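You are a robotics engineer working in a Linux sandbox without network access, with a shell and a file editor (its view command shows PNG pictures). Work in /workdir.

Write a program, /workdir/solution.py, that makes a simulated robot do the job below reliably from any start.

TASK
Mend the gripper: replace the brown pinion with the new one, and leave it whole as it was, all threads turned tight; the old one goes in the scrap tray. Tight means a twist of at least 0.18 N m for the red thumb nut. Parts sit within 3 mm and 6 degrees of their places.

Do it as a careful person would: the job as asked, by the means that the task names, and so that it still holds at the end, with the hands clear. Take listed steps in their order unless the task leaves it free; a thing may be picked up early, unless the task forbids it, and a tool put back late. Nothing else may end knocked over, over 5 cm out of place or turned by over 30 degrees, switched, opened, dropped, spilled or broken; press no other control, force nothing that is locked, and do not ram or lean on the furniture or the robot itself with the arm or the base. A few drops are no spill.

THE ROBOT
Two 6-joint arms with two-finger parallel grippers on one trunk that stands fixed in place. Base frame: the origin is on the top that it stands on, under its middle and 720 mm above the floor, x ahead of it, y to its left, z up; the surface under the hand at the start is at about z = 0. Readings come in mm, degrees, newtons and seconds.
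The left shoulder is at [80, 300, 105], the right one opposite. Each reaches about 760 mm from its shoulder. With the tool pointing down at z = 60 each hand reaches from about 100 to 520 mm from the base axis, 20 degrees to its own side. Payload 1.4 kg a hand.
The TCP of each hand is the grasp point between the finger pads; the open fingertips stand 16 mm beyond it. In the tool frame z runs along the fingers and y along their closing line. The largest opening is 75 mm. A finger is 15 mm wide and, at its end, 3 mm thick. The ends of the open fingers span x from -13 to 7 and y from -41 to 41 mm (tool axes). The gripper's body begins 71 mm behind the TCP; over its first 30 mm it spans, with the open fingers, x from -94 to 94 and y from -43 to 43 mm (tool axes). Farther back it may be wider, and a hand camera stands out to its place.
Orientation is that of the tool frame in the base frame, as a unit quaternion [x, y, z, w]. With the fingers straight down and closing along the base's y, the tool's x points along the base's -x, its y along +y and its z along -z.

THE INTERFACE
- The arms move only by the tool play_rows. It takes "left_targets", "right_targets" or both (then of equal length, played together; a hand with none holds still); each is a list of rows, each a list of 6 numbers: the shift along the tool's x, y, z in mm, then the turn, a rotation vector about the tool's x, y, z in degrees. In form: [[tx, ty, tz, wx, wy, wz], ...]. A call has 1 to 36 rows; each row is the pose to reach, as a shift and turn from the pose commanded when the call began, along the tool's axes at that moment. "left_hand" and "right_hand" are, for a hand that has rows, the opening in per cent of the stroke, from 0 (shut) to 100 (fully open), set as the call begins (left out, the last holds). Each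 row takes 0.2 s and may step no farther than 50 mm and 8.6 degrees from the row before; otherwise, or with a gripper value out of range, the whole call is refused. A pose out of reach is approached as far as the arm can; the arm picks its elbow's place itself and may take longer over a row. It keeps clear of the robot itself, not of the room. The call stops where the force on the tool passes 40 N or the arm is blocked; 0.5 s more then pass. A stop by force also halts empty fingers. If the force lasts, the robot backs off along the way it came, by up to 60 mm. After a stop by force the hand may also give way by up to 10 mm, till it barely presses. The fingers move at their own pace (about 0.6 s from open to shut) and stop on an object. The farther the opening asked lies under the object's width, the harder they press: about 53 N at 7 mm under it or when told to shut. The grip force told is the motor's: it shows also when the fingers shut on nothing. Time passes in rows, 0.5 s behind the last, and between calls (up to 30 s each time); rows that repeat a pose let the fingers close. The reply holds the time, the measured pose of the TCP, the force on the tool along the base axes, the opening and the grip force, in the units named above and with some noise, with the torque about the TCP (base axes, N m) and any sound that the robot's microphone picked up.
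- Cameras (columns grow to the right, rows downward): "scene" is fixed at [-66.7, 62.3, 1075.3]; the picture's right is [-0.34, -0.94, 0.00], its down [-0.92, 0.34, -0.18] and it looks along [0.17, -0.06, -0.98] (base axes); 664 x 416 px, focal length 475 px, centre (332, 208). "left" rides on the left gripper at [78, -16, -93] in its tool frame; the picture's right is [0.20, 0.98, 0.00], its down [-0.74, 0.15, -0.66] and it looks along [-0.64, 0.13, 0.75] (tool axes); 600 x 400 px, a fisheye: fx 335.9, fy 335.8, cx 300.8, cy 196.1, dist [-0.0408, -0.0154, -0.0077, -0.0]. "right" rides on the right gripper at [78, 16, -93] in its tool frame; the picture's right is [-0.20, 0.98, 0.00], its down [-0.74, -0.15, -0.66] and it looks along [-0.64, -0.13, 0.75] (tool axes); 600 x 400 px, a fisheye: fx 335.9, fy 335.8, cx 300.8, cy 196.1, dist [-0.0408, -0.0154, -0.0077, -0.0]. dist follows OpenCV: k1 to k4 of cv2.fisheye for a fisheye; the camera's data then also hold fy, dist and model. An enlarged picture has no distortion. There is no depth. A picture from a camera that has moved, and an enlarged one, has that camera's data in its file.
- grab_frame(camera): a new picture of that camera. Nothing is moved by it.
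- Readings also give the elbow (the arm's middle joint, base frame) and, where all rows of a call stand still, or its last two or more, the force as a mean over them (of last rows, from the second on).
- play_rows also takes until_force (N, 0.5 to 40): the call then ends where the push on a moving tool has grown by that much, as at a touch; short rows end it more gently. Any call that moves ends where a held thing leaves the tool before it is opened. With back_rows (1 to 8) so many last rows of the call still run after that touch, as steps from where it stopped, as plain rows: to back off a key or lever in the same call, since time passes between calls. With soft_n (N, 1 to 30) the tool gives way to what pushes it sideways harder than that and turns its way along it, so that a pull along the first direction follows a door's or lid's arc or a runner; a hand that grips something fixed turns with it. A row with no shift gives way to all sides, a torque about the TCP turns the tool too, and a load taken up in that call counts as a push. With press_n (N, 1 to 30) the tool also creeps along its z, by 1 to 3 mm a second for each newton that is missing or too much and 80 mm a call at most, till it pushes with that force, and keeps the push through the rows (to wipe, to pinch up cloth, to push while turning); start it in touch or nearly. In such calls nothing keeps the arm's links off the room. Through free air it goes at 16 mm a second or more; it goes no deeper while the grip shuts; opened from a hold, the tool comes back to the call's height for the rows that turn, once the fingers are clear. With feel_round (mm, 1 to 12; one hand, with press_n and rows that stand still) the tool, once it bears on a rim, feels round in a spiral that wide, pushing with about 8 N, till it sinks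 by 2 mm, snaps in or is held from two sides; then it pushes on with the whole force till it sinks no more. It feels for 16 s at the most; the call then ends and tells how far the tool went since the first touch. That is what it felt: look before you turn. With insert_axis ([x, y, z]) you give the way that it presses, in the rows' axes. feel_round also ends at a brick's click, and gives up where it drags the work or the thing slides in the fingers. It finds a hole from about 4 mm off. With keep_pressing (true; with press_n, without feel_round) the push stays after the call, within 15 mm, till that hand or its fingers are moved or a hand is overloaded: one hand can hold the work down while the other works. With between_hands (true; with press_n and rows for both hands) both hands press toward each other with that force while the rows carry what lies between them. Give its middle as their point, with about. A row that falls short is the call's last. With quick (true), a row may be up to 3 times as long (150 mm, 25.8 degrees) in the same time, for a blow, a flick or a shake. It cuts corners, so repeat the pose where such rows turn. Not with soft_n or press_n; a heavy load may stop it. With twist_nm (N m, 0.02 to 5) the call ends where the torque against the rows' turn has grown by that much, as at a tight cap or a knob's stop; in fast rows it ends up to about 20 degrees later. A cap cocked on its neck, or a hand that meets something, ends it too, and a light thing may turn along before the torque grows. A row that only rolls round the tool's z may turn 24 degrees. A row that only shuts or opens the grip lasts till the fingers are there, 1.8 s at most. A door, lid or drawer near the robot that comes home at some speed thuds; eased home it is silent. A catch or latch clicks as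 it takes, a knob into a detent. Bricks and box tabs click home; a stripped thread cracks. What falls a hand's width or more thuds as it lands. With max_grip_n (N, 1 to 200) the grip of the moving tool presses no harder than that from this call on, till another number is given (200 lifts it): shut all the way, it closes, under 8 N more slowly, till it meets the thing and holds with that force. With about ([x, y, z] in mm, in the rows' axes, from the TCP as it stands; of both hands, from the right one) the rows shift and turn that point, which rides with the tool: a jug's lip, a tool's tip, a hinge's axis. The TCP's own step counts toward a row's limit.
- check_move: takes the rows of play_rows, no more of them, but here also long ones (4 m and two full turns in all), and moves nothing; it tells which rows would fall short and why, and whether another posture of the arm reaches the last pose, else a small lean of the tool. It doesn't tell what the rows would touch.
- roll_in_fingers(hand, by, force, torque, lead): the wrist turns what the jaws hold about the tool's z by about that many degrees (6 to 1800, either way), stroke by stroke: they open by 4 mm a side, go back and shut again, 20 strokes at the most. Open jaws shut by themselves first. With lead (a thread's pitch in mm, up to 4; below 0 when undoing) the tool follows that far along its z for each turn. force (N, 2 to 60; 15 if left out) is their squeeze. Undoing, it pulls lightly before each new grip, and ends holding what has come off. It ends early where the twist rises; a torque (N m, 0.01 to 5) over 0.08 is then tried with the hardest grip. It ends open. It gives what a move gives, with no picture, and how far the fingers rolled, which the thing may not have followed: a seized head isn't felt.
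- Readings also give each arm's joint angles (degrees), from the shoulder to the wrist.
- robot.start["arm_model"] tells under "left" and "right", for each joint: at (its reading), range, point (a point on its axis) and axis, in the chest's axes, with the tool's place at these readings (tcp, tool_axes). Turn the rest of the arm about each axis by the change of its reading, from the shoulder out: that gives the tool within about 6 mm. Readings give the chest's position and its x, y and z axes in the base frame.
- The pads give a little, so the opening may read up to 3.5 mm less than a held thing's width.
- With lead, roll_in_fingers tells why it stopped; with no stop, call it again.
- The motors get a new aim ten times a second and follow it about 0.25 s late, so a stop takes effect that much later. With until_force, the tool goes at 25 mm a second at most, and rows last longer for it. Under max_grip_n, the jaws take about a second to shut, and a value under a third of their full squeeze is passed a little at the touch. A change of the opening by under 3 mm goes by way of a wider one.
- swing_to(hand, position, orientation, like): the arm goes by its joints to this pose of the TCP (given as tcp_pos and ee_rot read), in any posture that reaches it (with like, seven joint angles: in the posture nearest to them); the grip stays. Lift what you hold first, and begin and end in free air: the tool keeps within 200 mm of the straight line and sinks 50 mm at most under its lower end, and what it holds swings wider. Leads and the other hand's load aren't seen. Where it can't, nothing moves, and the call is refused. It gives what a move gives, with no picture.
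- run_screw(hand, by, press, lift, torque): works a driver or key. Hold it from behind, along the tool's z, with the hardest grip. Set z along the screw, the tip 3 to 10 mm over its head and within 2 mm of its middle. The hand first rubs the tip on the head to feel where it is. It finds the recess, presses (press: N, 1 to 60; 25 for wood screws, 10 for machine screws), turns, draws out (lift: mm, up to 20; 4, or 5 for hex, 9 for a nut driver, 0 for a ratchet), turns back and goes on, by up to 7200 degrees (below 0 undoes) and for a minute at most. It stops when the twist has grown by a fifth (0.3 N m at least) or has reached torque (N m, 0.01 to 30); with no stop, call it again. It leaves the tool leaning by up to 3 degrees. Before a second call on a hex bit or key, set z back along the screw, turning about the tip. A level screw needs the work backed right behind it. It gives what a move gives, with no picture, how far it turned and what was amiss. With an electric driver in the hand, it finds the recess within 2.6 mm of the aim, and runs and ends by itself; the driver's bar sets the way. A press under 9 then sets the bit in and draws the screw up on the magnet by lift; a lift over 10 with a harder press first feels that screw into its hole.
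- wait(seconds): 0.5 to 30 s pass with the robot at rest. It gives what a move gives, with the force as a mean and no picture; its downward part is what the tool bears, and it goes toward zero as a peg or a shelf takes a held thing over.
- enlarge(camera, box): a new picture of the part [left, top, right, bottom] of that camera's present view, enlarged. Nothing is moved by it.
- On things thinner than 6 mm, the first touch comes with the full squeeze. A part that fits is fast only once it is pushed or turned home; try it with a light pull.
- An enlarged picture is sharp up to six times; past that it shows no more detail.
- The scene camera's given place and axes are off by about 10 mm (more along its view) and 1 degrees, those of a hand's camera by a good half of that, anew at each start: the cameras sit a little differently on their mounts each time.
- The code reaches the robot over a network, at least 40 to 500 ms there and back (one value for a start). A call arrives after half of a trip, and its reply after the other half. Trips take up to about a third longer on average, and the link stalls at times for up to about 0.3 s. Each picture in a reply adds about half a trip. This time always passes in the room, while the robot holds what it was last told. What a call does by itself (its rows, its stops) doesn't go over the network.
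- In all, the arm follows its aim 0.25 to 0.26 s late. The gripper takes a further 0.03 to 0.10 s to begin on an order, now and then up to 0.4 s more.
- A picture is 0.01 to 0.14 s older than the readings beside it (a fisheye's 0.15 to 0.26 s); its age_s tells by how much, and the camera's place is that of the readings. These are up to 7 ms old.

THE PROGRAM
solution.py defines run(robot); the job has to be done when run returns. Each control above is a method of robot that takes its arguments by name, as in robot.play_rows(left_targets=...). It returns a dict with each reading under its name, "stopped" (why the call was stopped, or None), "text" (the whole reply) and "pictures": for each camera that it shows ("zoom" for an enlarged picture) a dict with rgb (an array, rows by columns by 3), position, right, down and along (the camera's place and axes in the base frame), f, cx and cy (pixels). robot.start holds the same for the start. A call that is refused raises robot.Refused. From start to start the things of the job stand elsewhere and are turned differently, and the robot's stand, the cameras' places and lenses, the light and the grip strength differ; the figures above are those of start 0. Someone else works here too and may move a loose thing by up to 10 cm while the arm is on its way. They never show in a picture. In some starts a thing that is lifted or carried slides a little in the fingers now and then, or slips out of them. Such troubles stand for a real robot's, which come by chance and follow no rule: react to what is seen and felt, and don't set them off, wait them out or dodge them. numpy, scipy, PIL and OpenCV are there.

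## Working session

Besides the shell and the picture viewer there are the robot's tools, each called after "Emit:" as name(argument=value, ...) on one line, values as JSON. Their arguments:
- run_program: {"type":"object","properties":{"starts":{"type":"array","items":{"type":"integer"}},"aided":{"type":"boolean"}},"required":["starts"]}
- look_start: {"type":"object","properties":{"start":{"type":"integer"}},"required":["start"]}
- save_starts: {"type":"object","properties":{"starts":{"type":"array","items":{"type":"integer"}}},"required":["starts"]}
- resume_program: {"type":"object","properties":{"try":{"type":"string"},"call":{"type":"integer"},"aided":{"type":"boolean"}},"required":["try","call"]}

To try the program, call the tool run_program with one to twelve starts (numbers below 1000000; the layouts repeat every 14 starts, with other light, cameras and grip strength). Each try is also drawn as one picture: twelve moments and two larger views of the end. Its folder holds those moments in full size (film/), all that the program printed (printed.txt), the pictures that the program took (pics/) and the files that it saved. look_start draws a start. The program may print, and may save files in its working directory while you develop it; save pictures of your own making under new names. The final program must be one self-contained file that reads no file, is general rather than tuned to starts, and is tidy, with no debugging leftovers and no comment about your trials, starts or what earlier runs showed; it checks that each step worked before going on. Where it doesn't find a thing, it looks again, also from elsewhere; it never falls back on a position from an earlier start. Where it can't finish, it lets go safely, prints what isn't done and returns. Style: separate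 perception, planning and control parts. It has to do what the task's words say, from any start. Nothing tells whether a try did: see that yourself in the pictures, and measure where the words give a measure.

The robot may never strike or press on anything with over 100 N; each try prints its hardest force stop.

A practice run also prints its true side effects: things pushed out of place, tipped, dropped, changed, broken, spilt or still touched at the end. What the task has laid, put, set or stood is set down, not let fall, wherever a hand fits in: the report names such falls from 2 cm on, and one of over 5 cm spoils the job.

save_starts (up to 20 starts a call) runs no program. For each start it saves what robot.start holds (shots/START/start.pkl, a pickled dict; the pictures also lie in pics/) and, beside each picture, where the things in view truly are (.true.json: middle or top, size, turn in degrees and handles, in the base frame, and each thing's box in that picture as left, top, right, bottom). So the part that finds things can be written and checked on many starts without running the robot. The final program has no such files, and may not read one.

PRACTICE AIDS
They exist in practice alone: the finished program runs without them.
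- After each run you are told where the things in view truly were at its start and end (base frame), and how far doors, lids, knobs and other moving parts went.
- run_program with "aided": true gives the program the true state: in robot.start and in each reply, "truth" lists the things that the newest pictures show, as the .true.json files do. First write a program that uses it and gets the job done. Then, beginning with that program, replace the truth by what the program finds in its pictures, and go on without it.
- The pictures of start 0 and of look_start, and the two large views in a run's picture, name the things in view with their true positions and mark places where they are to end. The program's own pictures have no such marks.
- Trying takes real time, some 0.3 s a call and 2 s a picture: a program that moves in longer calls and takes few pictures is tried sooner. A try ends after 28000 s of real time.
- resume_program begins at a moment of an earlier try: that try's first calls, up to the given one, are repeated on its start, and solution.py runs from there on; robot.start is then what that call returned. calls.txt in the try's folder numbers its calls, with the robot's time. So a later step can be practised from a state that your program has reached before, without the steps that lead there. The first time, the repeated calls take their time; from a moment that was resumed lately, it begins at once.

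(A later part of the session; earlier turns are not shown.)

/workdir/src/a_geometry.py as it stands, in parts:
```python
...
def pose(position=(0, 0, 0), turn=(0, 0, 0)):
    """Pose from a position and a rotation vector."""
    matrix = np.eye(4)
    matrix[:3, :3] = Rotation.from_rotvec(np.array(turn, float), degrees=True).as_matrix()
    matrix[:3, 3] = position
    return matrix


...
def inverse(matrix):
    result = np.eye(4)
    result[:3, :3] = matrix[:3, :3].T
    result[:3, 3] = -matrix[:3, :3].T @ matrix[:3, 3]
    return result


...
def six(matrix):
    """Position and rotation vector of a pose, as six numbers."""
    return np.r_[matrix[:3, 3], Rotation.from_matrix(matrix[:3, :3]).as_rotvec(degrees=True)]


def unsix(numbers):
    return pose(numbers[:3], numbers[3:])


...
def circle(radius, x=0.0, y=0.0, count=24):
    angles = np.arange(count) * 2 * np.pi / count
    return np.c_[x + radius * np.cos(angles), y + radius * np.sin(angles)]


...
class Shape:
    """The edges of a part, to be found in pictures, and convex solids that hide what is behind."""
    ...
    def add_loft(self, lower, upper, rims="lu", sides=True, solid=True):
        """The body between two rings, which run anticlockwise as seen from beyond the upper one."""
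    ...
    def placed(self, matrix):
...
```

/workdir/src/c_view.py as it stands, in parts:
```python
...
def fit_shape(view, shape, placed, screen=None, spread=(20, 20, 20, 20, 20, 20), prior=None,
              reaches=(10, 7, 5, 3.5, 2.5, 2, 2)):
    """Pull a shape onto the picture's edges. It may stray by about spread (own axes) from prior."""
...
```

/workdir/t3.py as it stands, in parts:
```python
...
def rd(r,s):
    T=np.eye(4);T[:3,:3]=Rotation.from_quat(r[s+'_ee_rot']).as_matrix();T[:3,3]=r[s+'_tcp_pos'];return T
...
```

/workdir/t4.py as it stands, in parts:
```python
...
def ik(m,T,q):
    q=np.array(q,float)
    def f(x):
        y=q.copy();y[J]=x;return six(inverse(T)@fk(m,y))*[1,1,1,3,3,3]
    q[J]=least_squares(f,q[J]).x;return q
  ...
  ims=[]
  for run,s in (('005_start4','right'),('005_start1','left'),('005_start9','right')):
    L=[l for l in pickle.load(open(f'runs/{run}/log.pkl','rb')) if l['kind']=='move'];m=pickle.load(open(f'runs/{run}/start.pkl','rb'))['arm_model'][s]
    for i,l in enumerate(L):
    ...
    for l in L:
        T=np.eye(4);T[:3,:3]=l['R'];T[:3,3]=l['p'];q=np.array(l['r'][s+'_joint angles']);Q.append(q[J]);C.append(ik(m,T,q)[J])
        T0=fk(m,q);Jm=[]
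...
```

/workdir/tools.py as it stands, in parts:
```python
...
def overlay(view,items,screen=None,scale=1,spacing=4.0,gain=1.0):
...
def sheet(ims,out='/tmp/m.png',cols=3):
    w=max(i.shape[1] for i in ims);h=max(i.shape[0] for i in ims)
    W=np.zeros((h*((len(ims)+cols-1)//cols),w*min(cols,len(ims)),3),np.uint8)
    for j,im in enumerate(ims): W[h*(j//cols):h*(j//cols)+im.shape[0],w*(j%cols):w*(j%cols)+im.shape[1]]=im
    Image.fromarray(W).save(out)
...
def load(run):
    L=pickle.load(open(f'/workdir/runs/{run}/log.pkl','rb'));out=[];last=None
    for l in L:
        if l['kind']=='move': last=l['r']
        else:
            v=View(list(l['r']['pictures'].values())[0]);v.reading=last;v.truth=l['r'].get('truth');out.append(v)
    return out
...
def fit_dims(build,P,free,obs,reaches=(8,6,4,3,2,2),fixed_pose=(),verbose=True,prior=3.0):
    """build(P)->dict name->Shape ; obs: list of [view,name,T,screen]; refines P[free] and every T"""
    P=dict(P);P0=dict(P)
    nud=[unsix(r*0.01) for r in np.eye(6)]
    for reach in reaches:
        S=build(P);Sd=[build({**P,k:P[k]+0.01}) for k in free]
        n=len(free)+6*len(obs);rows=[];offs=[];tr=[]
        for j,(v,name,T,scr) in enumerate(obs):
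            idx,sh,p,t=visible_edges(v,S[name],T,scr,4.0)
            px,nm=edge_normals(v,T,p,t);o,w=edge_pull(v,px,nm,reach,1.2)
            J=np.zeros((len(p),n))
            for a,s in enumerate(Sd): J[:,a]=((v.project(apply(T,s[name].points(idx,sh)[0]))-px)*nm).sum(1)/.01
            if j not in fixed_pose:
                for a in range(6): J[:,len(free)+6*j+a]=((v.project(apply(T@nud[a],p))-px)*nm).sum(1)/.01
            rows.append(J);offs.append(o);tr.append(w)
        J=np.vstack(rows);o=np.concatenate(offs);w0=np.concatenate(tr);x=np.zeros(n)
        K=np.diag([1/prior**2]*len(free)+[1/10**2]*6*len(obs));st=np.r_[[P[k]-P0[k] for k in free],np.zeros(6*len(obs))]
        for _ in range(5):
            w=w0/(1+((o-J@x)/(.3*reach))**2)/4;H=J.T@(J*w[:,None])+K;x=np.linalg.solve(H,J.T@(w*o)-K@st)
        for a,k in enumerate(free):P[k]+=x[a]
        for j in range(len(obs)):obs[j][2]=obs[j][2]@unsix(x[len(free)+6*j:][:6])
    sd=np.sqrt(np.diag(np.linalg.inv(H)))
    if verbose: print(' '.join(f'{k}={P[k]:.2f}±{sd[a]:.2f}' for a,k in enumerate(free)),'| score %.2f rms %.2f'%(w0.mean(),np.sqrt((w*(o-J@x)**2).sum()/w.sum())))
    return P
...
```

View /tmp/m.png

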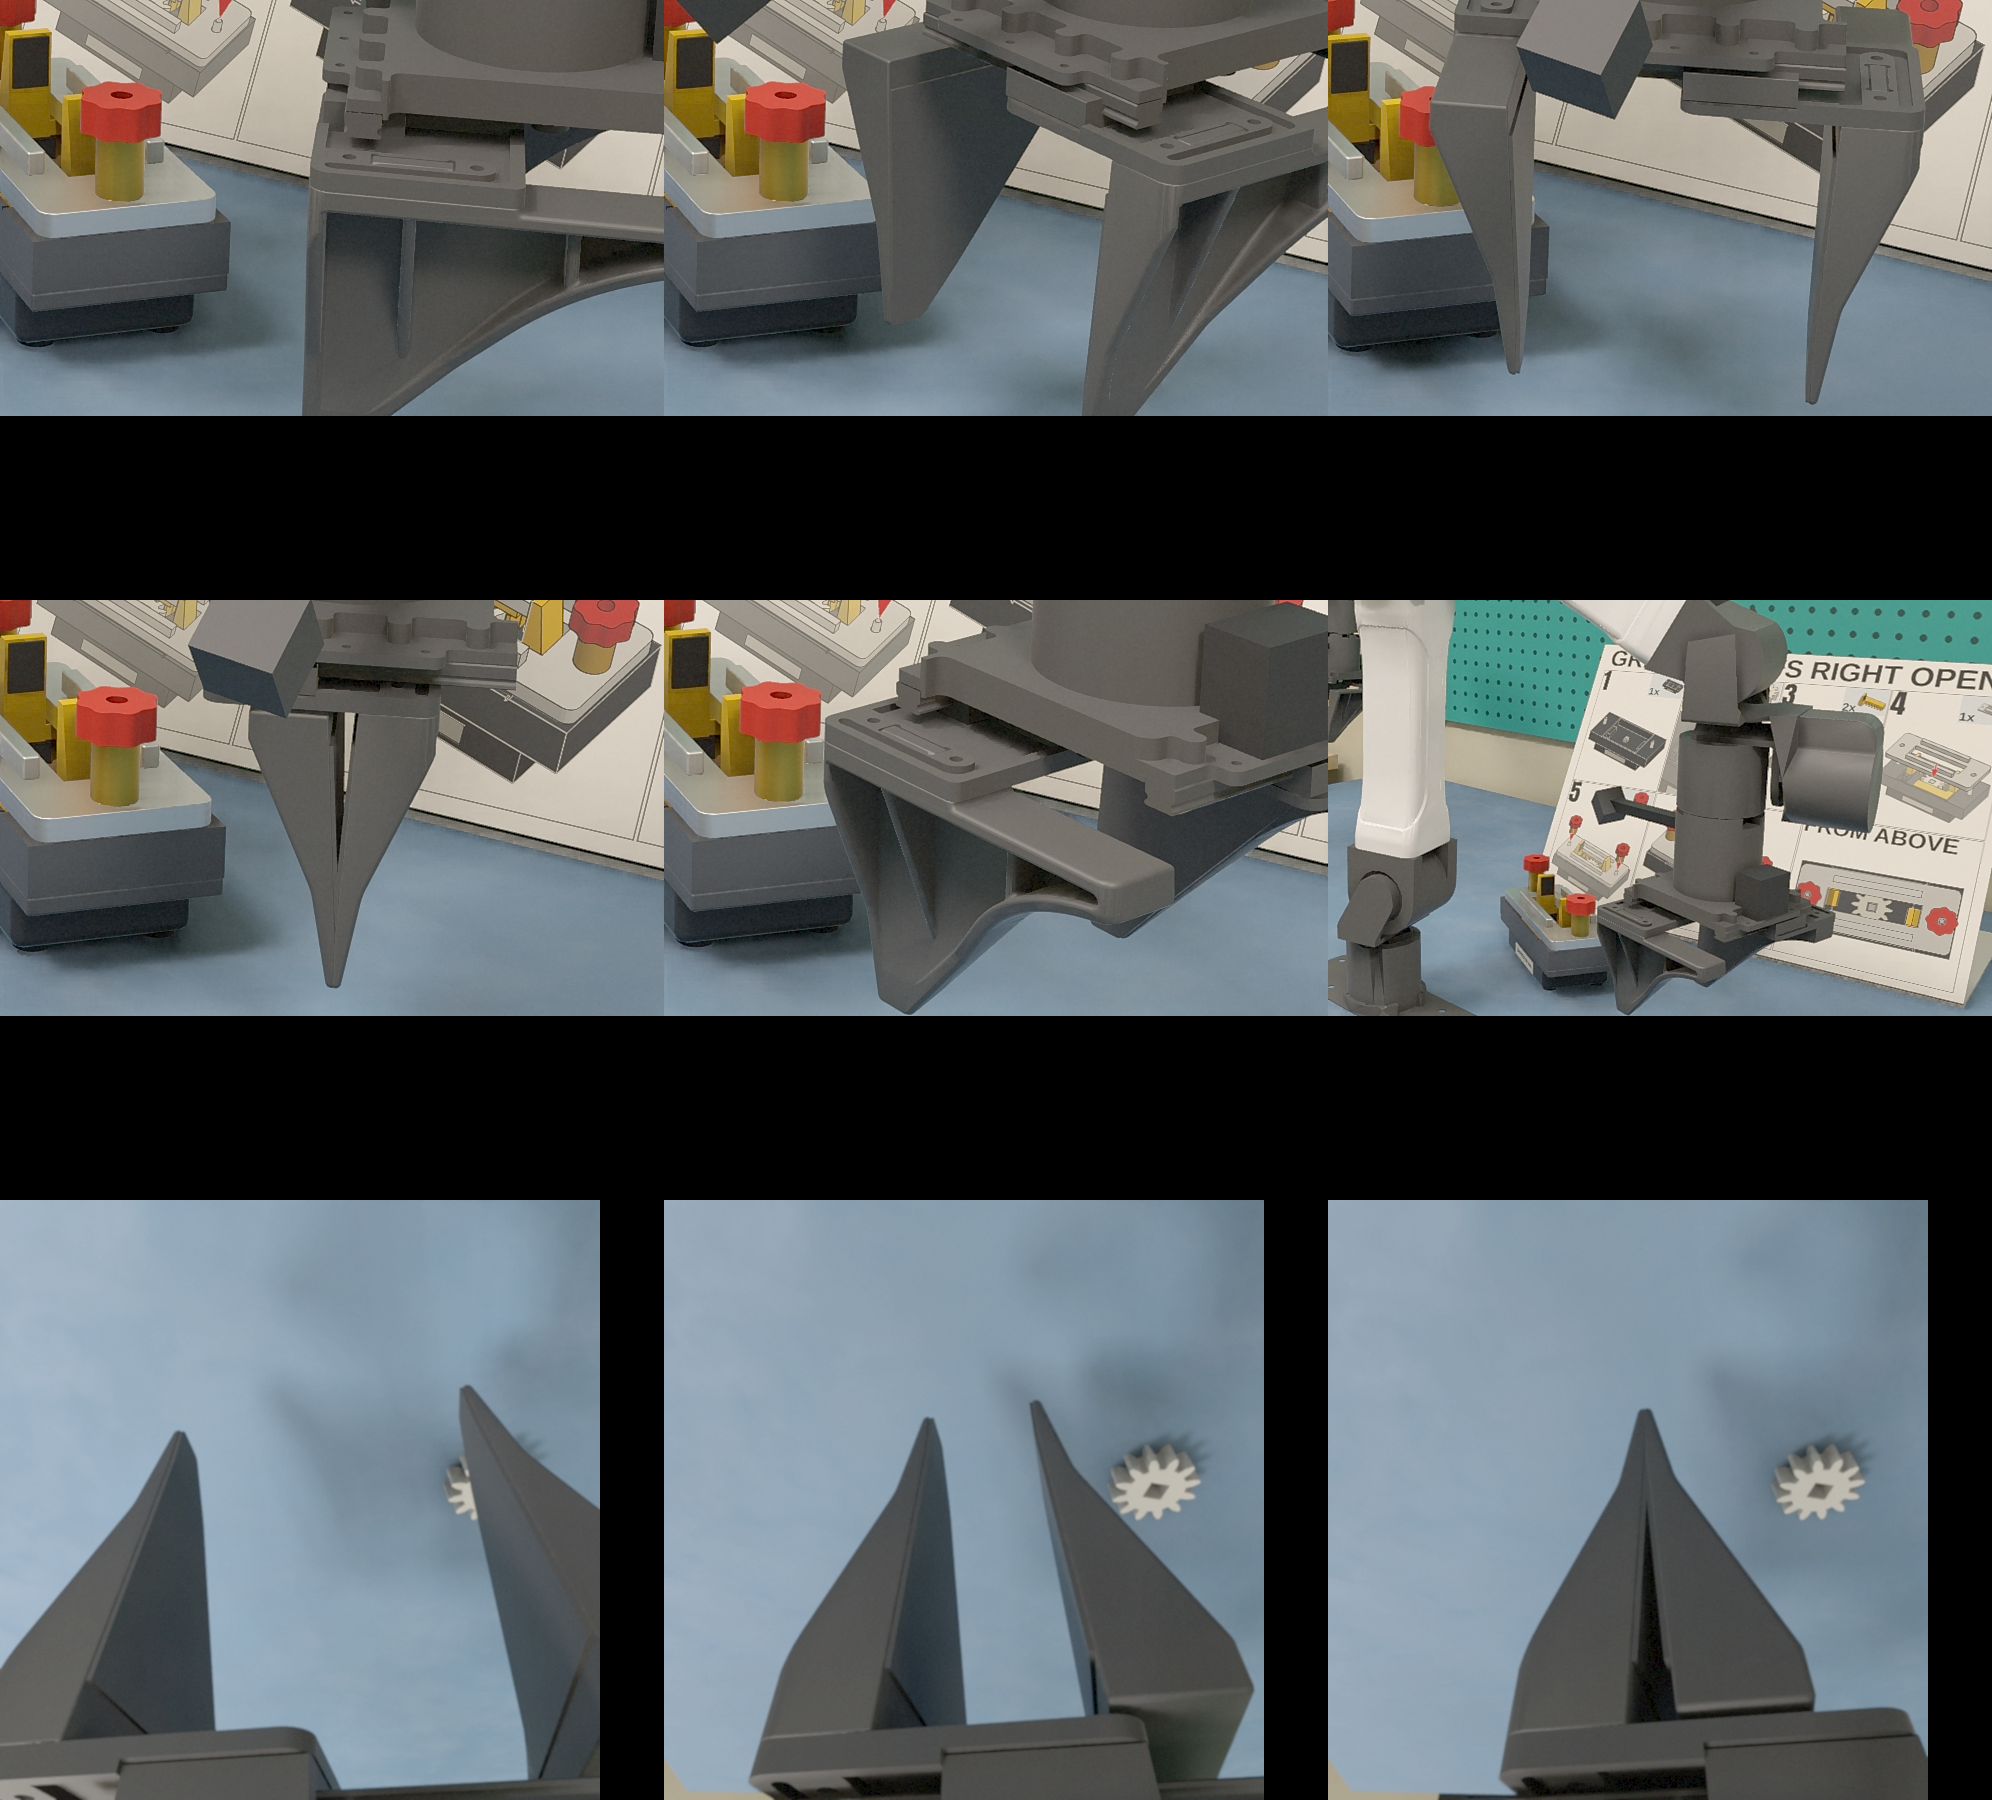

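```bash
cd /workdir; cat > t8.py <<'EOF'
from t3 import *
HE=pickle.load(open('/tmp/he.pkl','rb'))
def finger(P,w):
    s=Shape()
    for sg in(1,-1):
        def ring(k):
            r=np.array([[P[f'b{k}'],P[f'i{k}']+P[f'j{k}'],P[f'z{k}']+(P['zb'] if k==0 else 0)],[P[f'f{k}'],P[f'i{k}'],P[f'z{k}']],[P[f'f{k}'],P[f'o{k}'],P[f'z{k}']],[P[f'b{k}'],P[f'p{k}'],P[f'z{k}']+(P['zb'] if k==0 else 0)]])
            r[:,1]=(r[:,1]+w/2)*sg
            return r if sg>0 else r[::-1]
        for k in range(3):
            s.add_loft(ring(k+1),ring(k),rims='u' if k==0 else '')
    s.sharp[:]=False
    return s
P=dict(zb=0,z0=16,f0=5.5,b0=-7,i0=0,j0=0,o0=2.2,p0=2.2,
 z1=-4,f1=6,b1=-22,i1=0,j1=0,o1=6,p1=4,
 z2=-30,f2=6.5,b2=-47,i2=1.5,j2=0,o2=16,p2=8,
 z3=-47,f3=7,b3=-68,i3=2.5,j3=0,o3=22,p3=10)
obs=[];W={}
for st,s in ((4,'right'),(1,'left'),(9,'right')):
    V=load(f'006_start{st}')
    for v in V[0:8:2]:
        n=f'{st}_{len(obs)}';W[n]=v.reading[s+'_gripper_width'];obs.append([v,n,inverse(HE[f'005_start{st}']),None])
print(W)
build=lambda P:{n:finger(P,w) for n,w in W.items()}
if __name__=='__main__':
    free=[k for k in P if k not in('z2','z3','p1','p2','p3','j0','j1','j2','j3','i0')]
    P=fit_dims(build,P,free,obs,reaches=(14,10,8,6,4,3,2),fixed_pose=range(99),prior=2)
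    pickle.dump(P,open('/tmp/fing.pkl','wb'))
    S=build(P)
    sheet([overlay(o[0],[(S[o[1]],o[2])],gain=1.7,scale=1.5,spacing=6)[250:900] for o in [obs[i] for i in(0,2,4,7,8,9)]],cols=2)
EOF
python3 t8.py
```

```text
{'4_0': 75.1, '4_1': 48.8, '4_2': 25.9, '4_3': 0.0, '1_4': 74.9, '1_5': 48.9, '1_6': 26.0, '1_7': 0.0, '9_8': 74.9, '9_9': 49.0, '9_10': 25.9, '9_11': 0.0}
zb=0.10±0.69 z0=14.31±0.38 f0=5.95±0.26 b0=-6.29±0.49 o0=2.75±0.15 p0=2.20±2.00 z1=-7.12±0.72 f1=4.39±0.29 b1=-26.31±0.73 i1=0.77±0.08 o1=7.29±0.21 f2=6.65±0.24 b2=-46.82±0.48 i2=2.20±0.09 o2=13.69±0.24 f3=6.56±0.29 b3=-65.25±0.93 i3=3.43±0.15 o3=21.21±0.27 | score 0.59 rms 0.49
```

View /tmp/m.png

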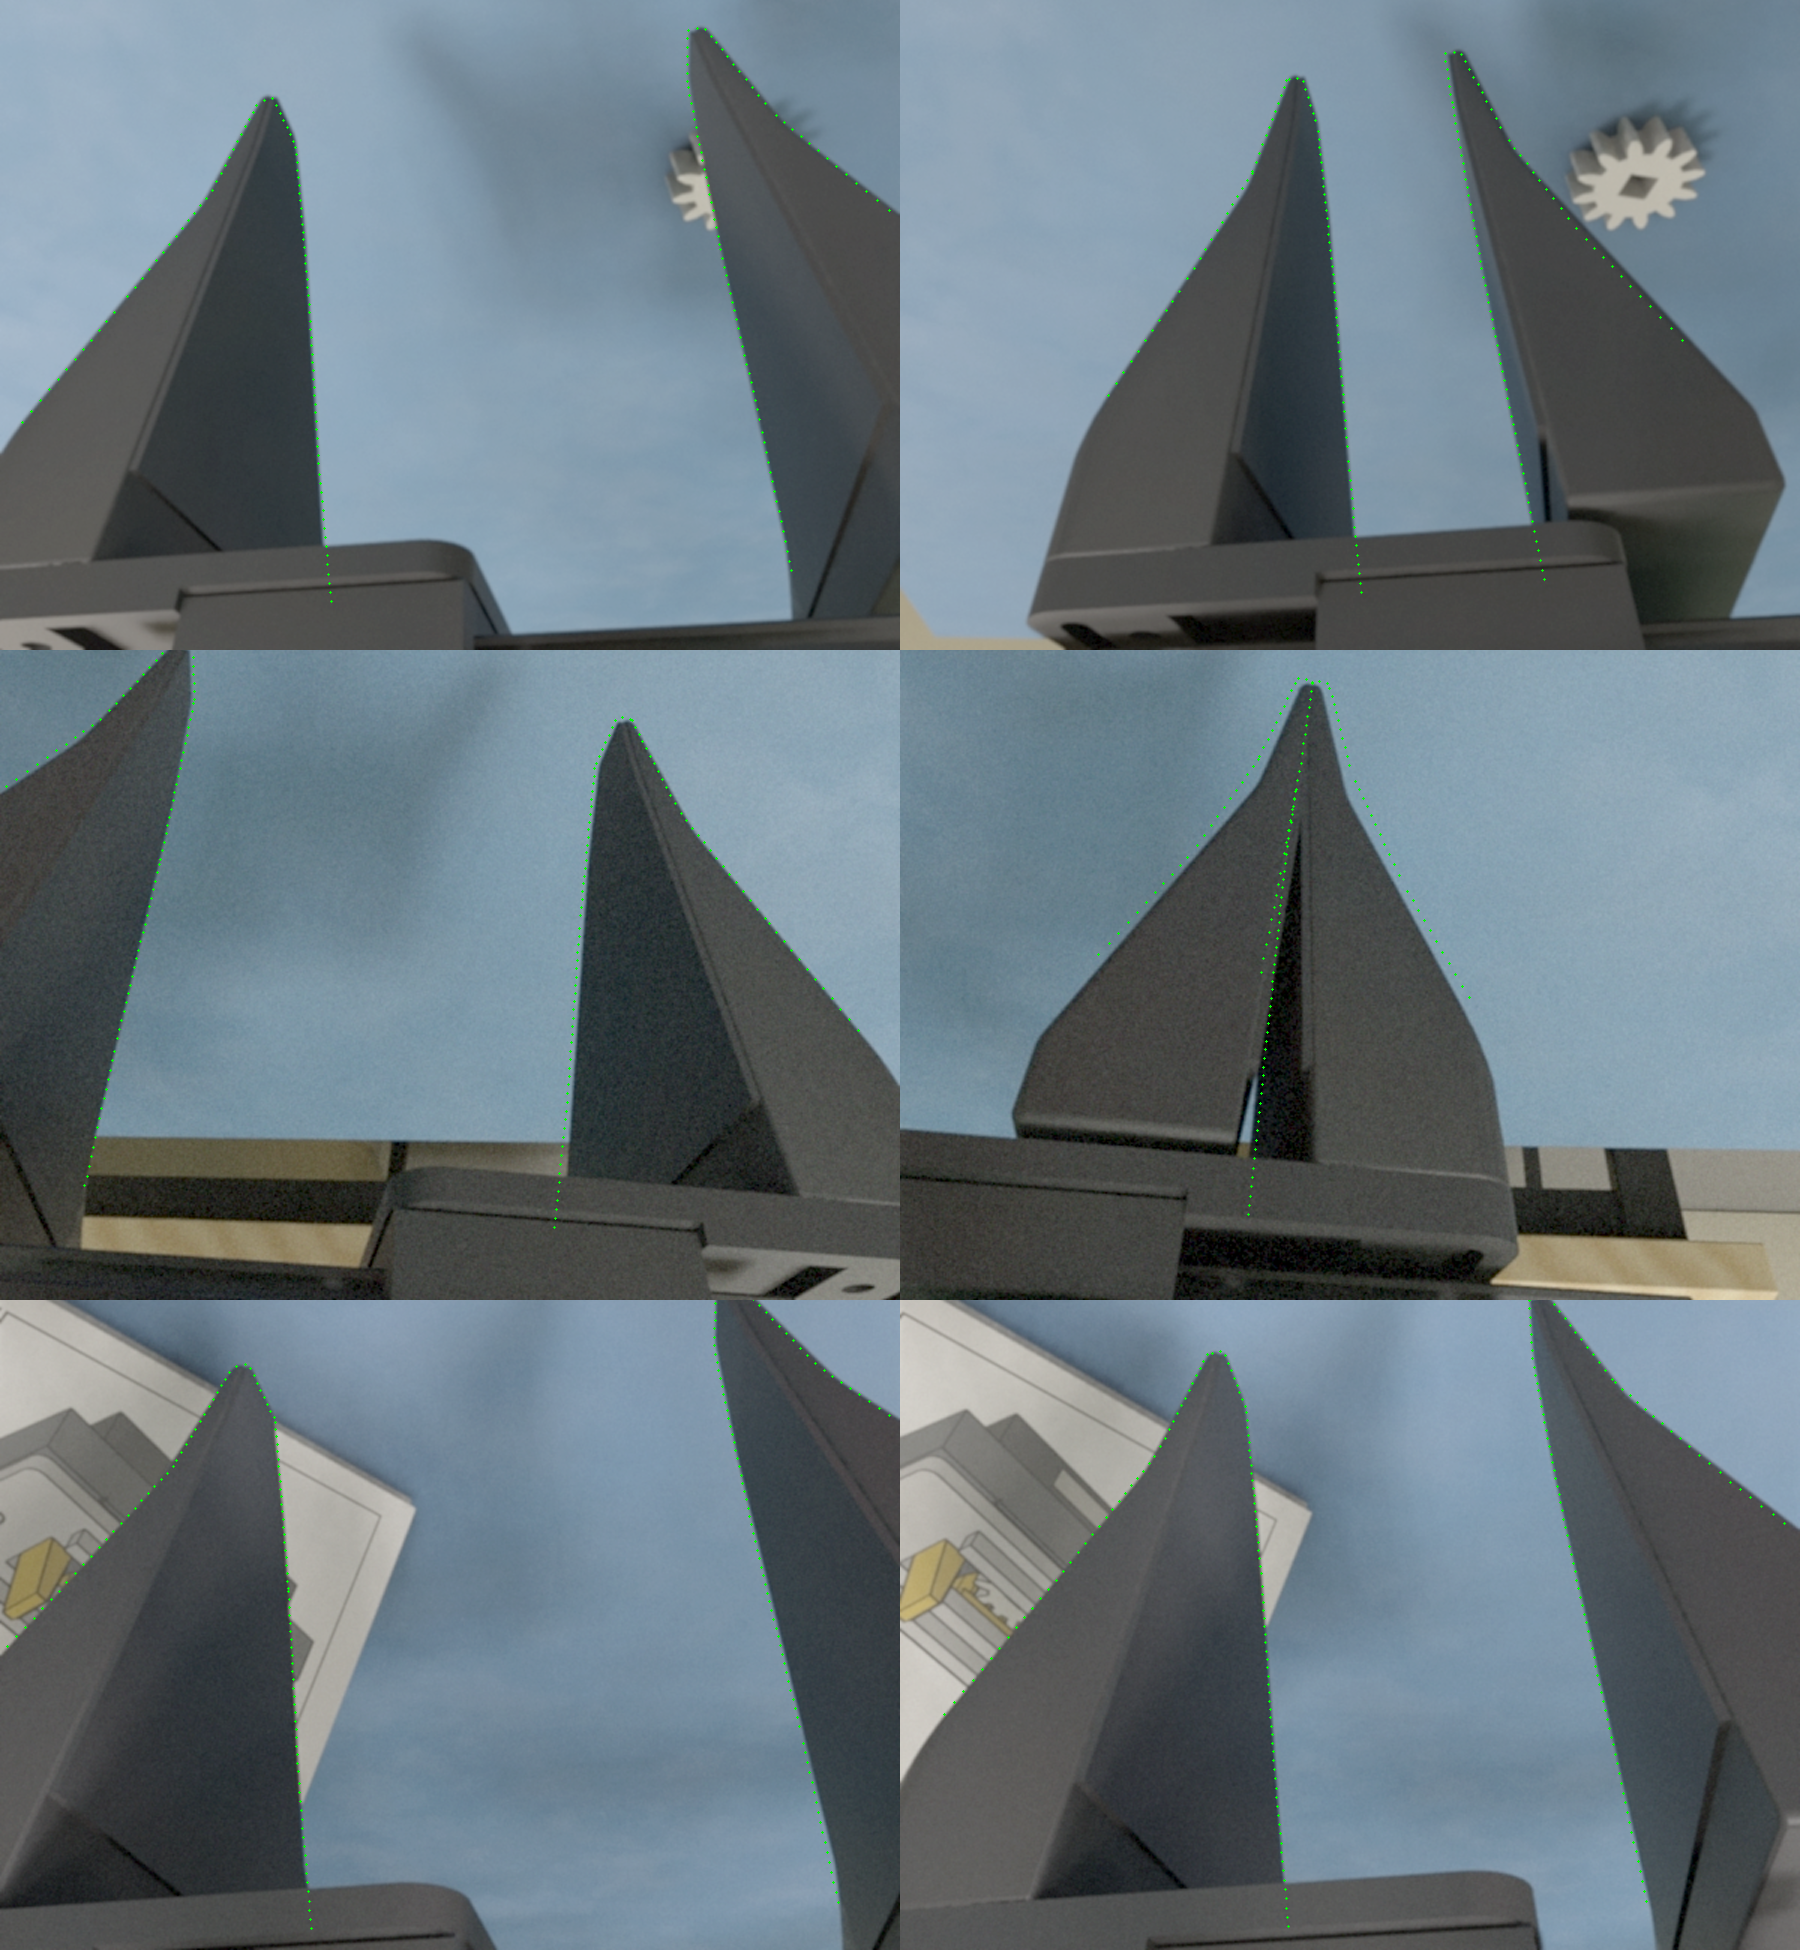

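```bash
cd /workdir; sed -i 's|K=np.diag(\[1/prior\*\*2\]\*len(free)+|K=np.diag([1/(prior.get(k,3) if isinstance(prior,dict) else prior)**2 for k in free]+|' tools.py; cat > t8.py <<'EOF'
from t3 import *
HE=pickle.load(open('/tmp/he.pkl','rb'))
def finger(P,w):
    s=Shape()
    for sg in(1,-1):
        def ring(k):
            i=lambda z:P['i0']+(16-z)*P['slope']/100
            z=P[f'z{k}'];zb=P[f'zb{k}']
            r=np.array([[P[f'b{k}'],i(zb)+P[f'j{k}'],zb],[P[f'f{k}'],i(z),z],[P[f'f{k}'],P[f'o{k}'],z],[P[f'b{k}'],P[f'p{k}'],zb]])
            r[:,1]=(r[:,1]+w/2)*sg
            return r if sg>0 else r[::-1]
        for k in range(2):
            s.add_loft(ring(k+1),ring(k),rims='u' if k==0 else '')
    s.sharp[:]=False
    return s
P=dict(slope=5.3,z0=14.5,zb0=14.5,f0=5.95,b0=-6.3,i0=0,j0=0,o0=2.6,p0=2.2,
 z1=-5,zb1=-5,f1=6,b1=-24.5,j1=0,o1=6.5,p1=4,
 z2=-42,zb2=-36,f2=6.5,b2=-54,j2=0,o2=19.5,p2=8)
obs=[];W={};pr={}
for st,s in ((4,'right'),(1,'left'),(9,'right')):
    V=load(f'006_start{st}')
    for a in range(6):P[f'h{st}_{a}']=0;pr[f'h{st}_{a}']=[.2,.2,1,.1,.1,.2][a]
    for v in V[0:6:2]:
        n=f'{st}_{len(obs)}';W[n]=v.reading[s+'_gripper_width'];obs.append([v,n,inverse(HE[f'005_start{st}']),None])
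build=lambda P:{n:finger(P,w).placed(unsix([P[f'h{n[0]}_{a}'] for a in range(6)])) for n,w in W.items()}
if __name__=='__main__':
    free=[k for k in P if k not in('z2','zb2','p0','p1','p2','zb1','j0')]
    P=fit_dims(build,P,free,obs,reaches=(8,6,4,3,2,2),fixed_pose=range(99),prior=pr)
    pickle.dump(P,open('/tmp/fing.pkl','wb'))
    S=build(P)
    ims=[overlay(o[0],[(S[o[1]],o[2])],gain=1.7,scale=1,spacing=6)[120:600] for o in [obs[i] for i in(0,5,7)]]
    V=load('006_start4')
    for v in (V[8],V[9],V[10]):
        T=inverse(v.given)@rd(v.reading,'right');s=finger(P,75)
        best=max((fit_shape(v,s,T@pose(d),spread=(9,9,9,1,1,1),reaches=(25,18,12,8,5,3,2)) for d in [(0,0,0)]+list(np.eye(3)*7)+list(-np.eye(3)*7)),key=lambda f:f.score)
        ims.append(overlay(v,[(s,best.placed)],gain=1.7));print(best.score,six(inverse(T)@best.placed))
    sheet(ims,cols=3)
EOF
python3 t8.py
```

```text
slope=5.02±2.64 z0=14.43±0.58 zb0=14.43±0.63 f0=5.59±0.24 b0=-5.95±0.46 i0=0.05±0.10 o0=2.90±0.11 z1=-12.63±0.63 f1=5.70±0.23 b1=-22.52±0.60 j1=-0.74±0.52 o1=7.66±0.14 f2=5.88±0.29 b2=-50.77±0.70 j2=-0.27±1.33 o2=19.77±0.31 h4_0=-0.10±0.13 h4_1=0.33±0.05 h4_2=0.73±0.52 h4_3=0.01±0.06 h4_4=0.01±0.09 h4_5=0.36±0.09 h1_0=0.10±0.13 h1_1=-0.10±0.04 h1_2=-1.26±0.51 h1_3=-0.03±0.06 h1_4=-0.02±0.09 h1_5=-0.45±0.08 h9_0=0.02±0.12 h9_1=0.06±0.04 h9_2=0.37±0.51 h9_3=-0.04±0.06 h9_4=0.01±0.09 h9_5=-0.22±0.07 | score 0.96 rms 0.23
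0.5408461999747234 [-0.41 -1.82  5.71  0.24 -0.97 -1.25]
0.8161190080673567 [-0.09 -2.39  7.62  0.24 -0.24  0.79]
0.8885324687782119 [ 7.37 -2.13  6.96  0.73 -0.04  0.9 ]
```

View /tmp/m.png

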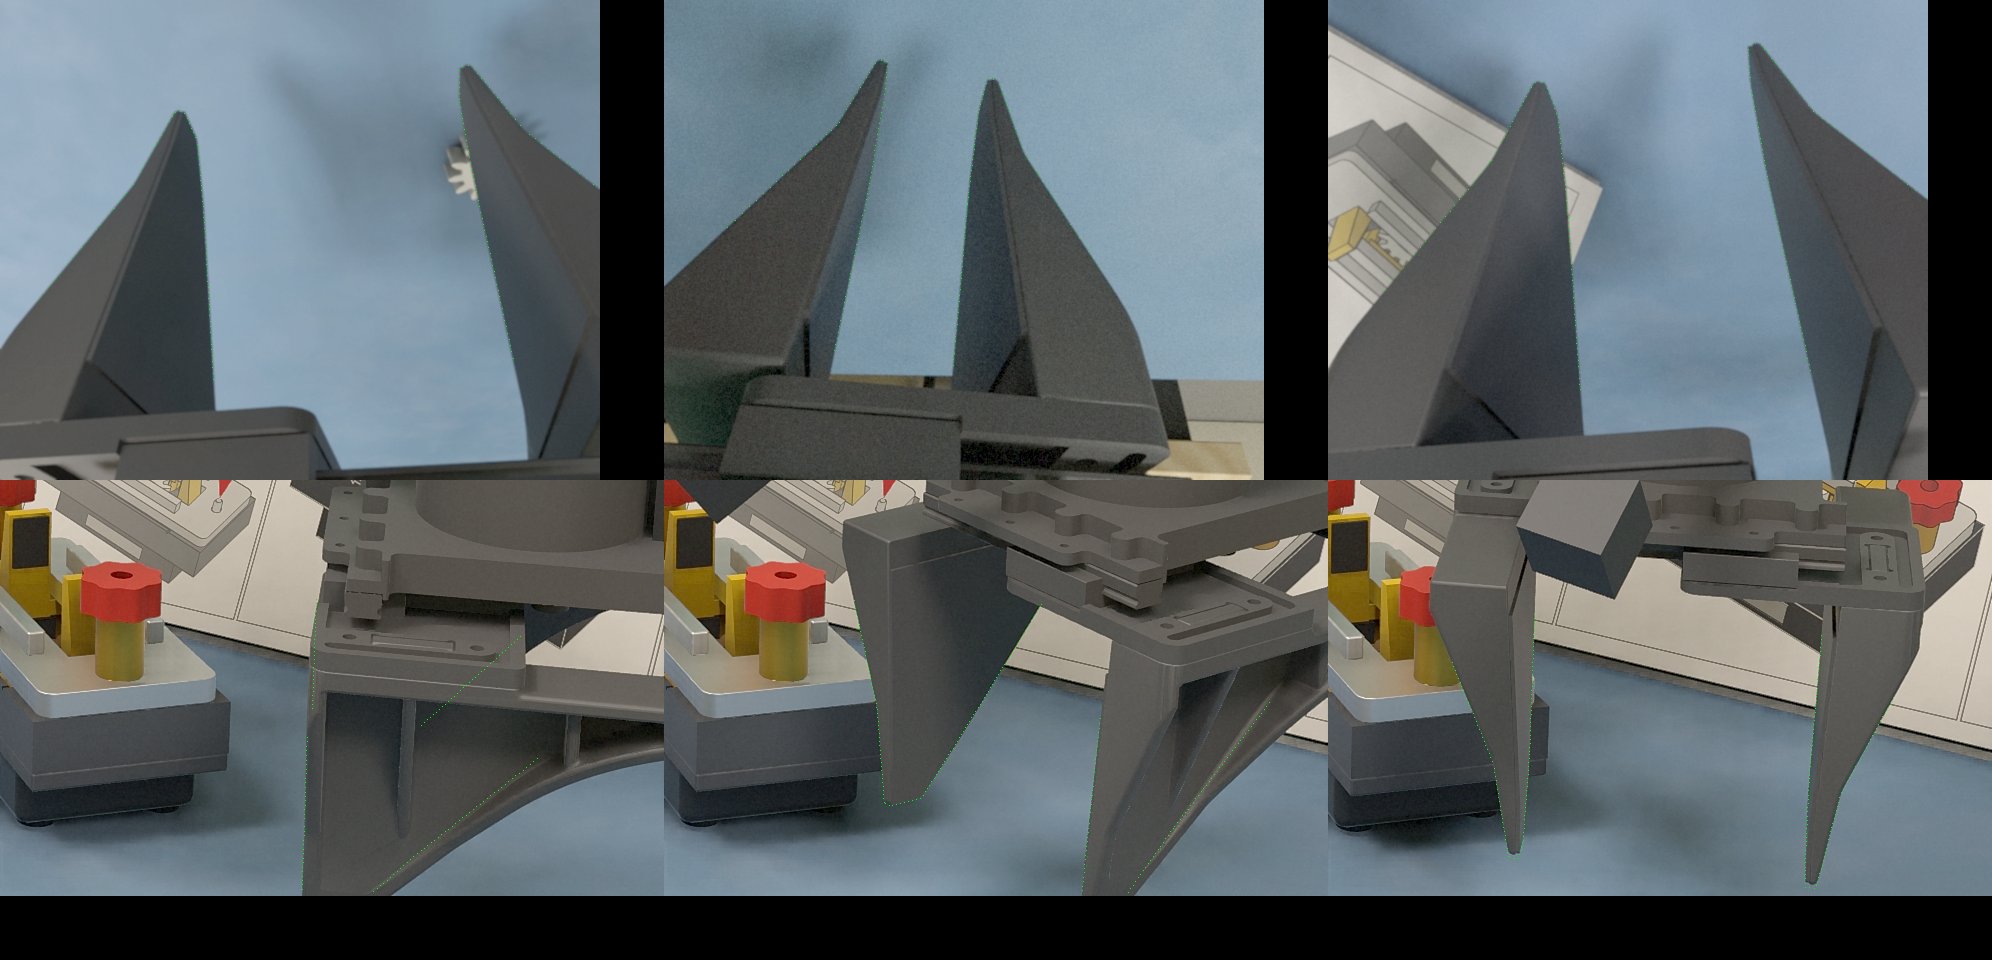

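```bash
cd /workdir
cat > t9.py <<'EOF'
from t4 import *
run,s='005_start1','left'
L=[l for l in pickle.load(open(f'runs/{run}/log.pkl','rb')) if l['kind']=='move'];m=pickle.load(open(f'runs/{run}/start.pkl','rb'))['arm_model'][s]
Q=[];C=[]
for l in L[16:]:
    T=np.eye(4);T[:3,:3]=l['R'];T[:3,3]=l['p'];q=np.array(l['r'][s+'_joint angles']);Q.append(q[J]);C.append(ik(m,T,q)[J])
Q=np.array(Q);C=np.array(C);ims=[]
for j in range(6):
    im=np.full((330,900,3),255,np.uint8);lo,hi=min(C[:,j].min(),Q[:,j].min()),max(C[:,j].max(),Q[:,j].max())
    for A,c in((C,(200,0,0)),(Q,(0,0,200))):
        pts=np.c_[np.arange(len(A))*8.8+5,320-(A[:,j]-lo)/(hi-lo)*300].astype(np.int32);cv2.polylines(im,[pts],False,c)
        for p in pts:cv2.circle(im,tuple(p),2,c,-1)
    cv2.putText(im,f'j{j} range {hi-lo:.1f}',(5,15),0,.5,(0,0,0));ims.append(im)
sheet(ims,cols=2)
EOF
python3 t9.py
```

```text
(no output)
```

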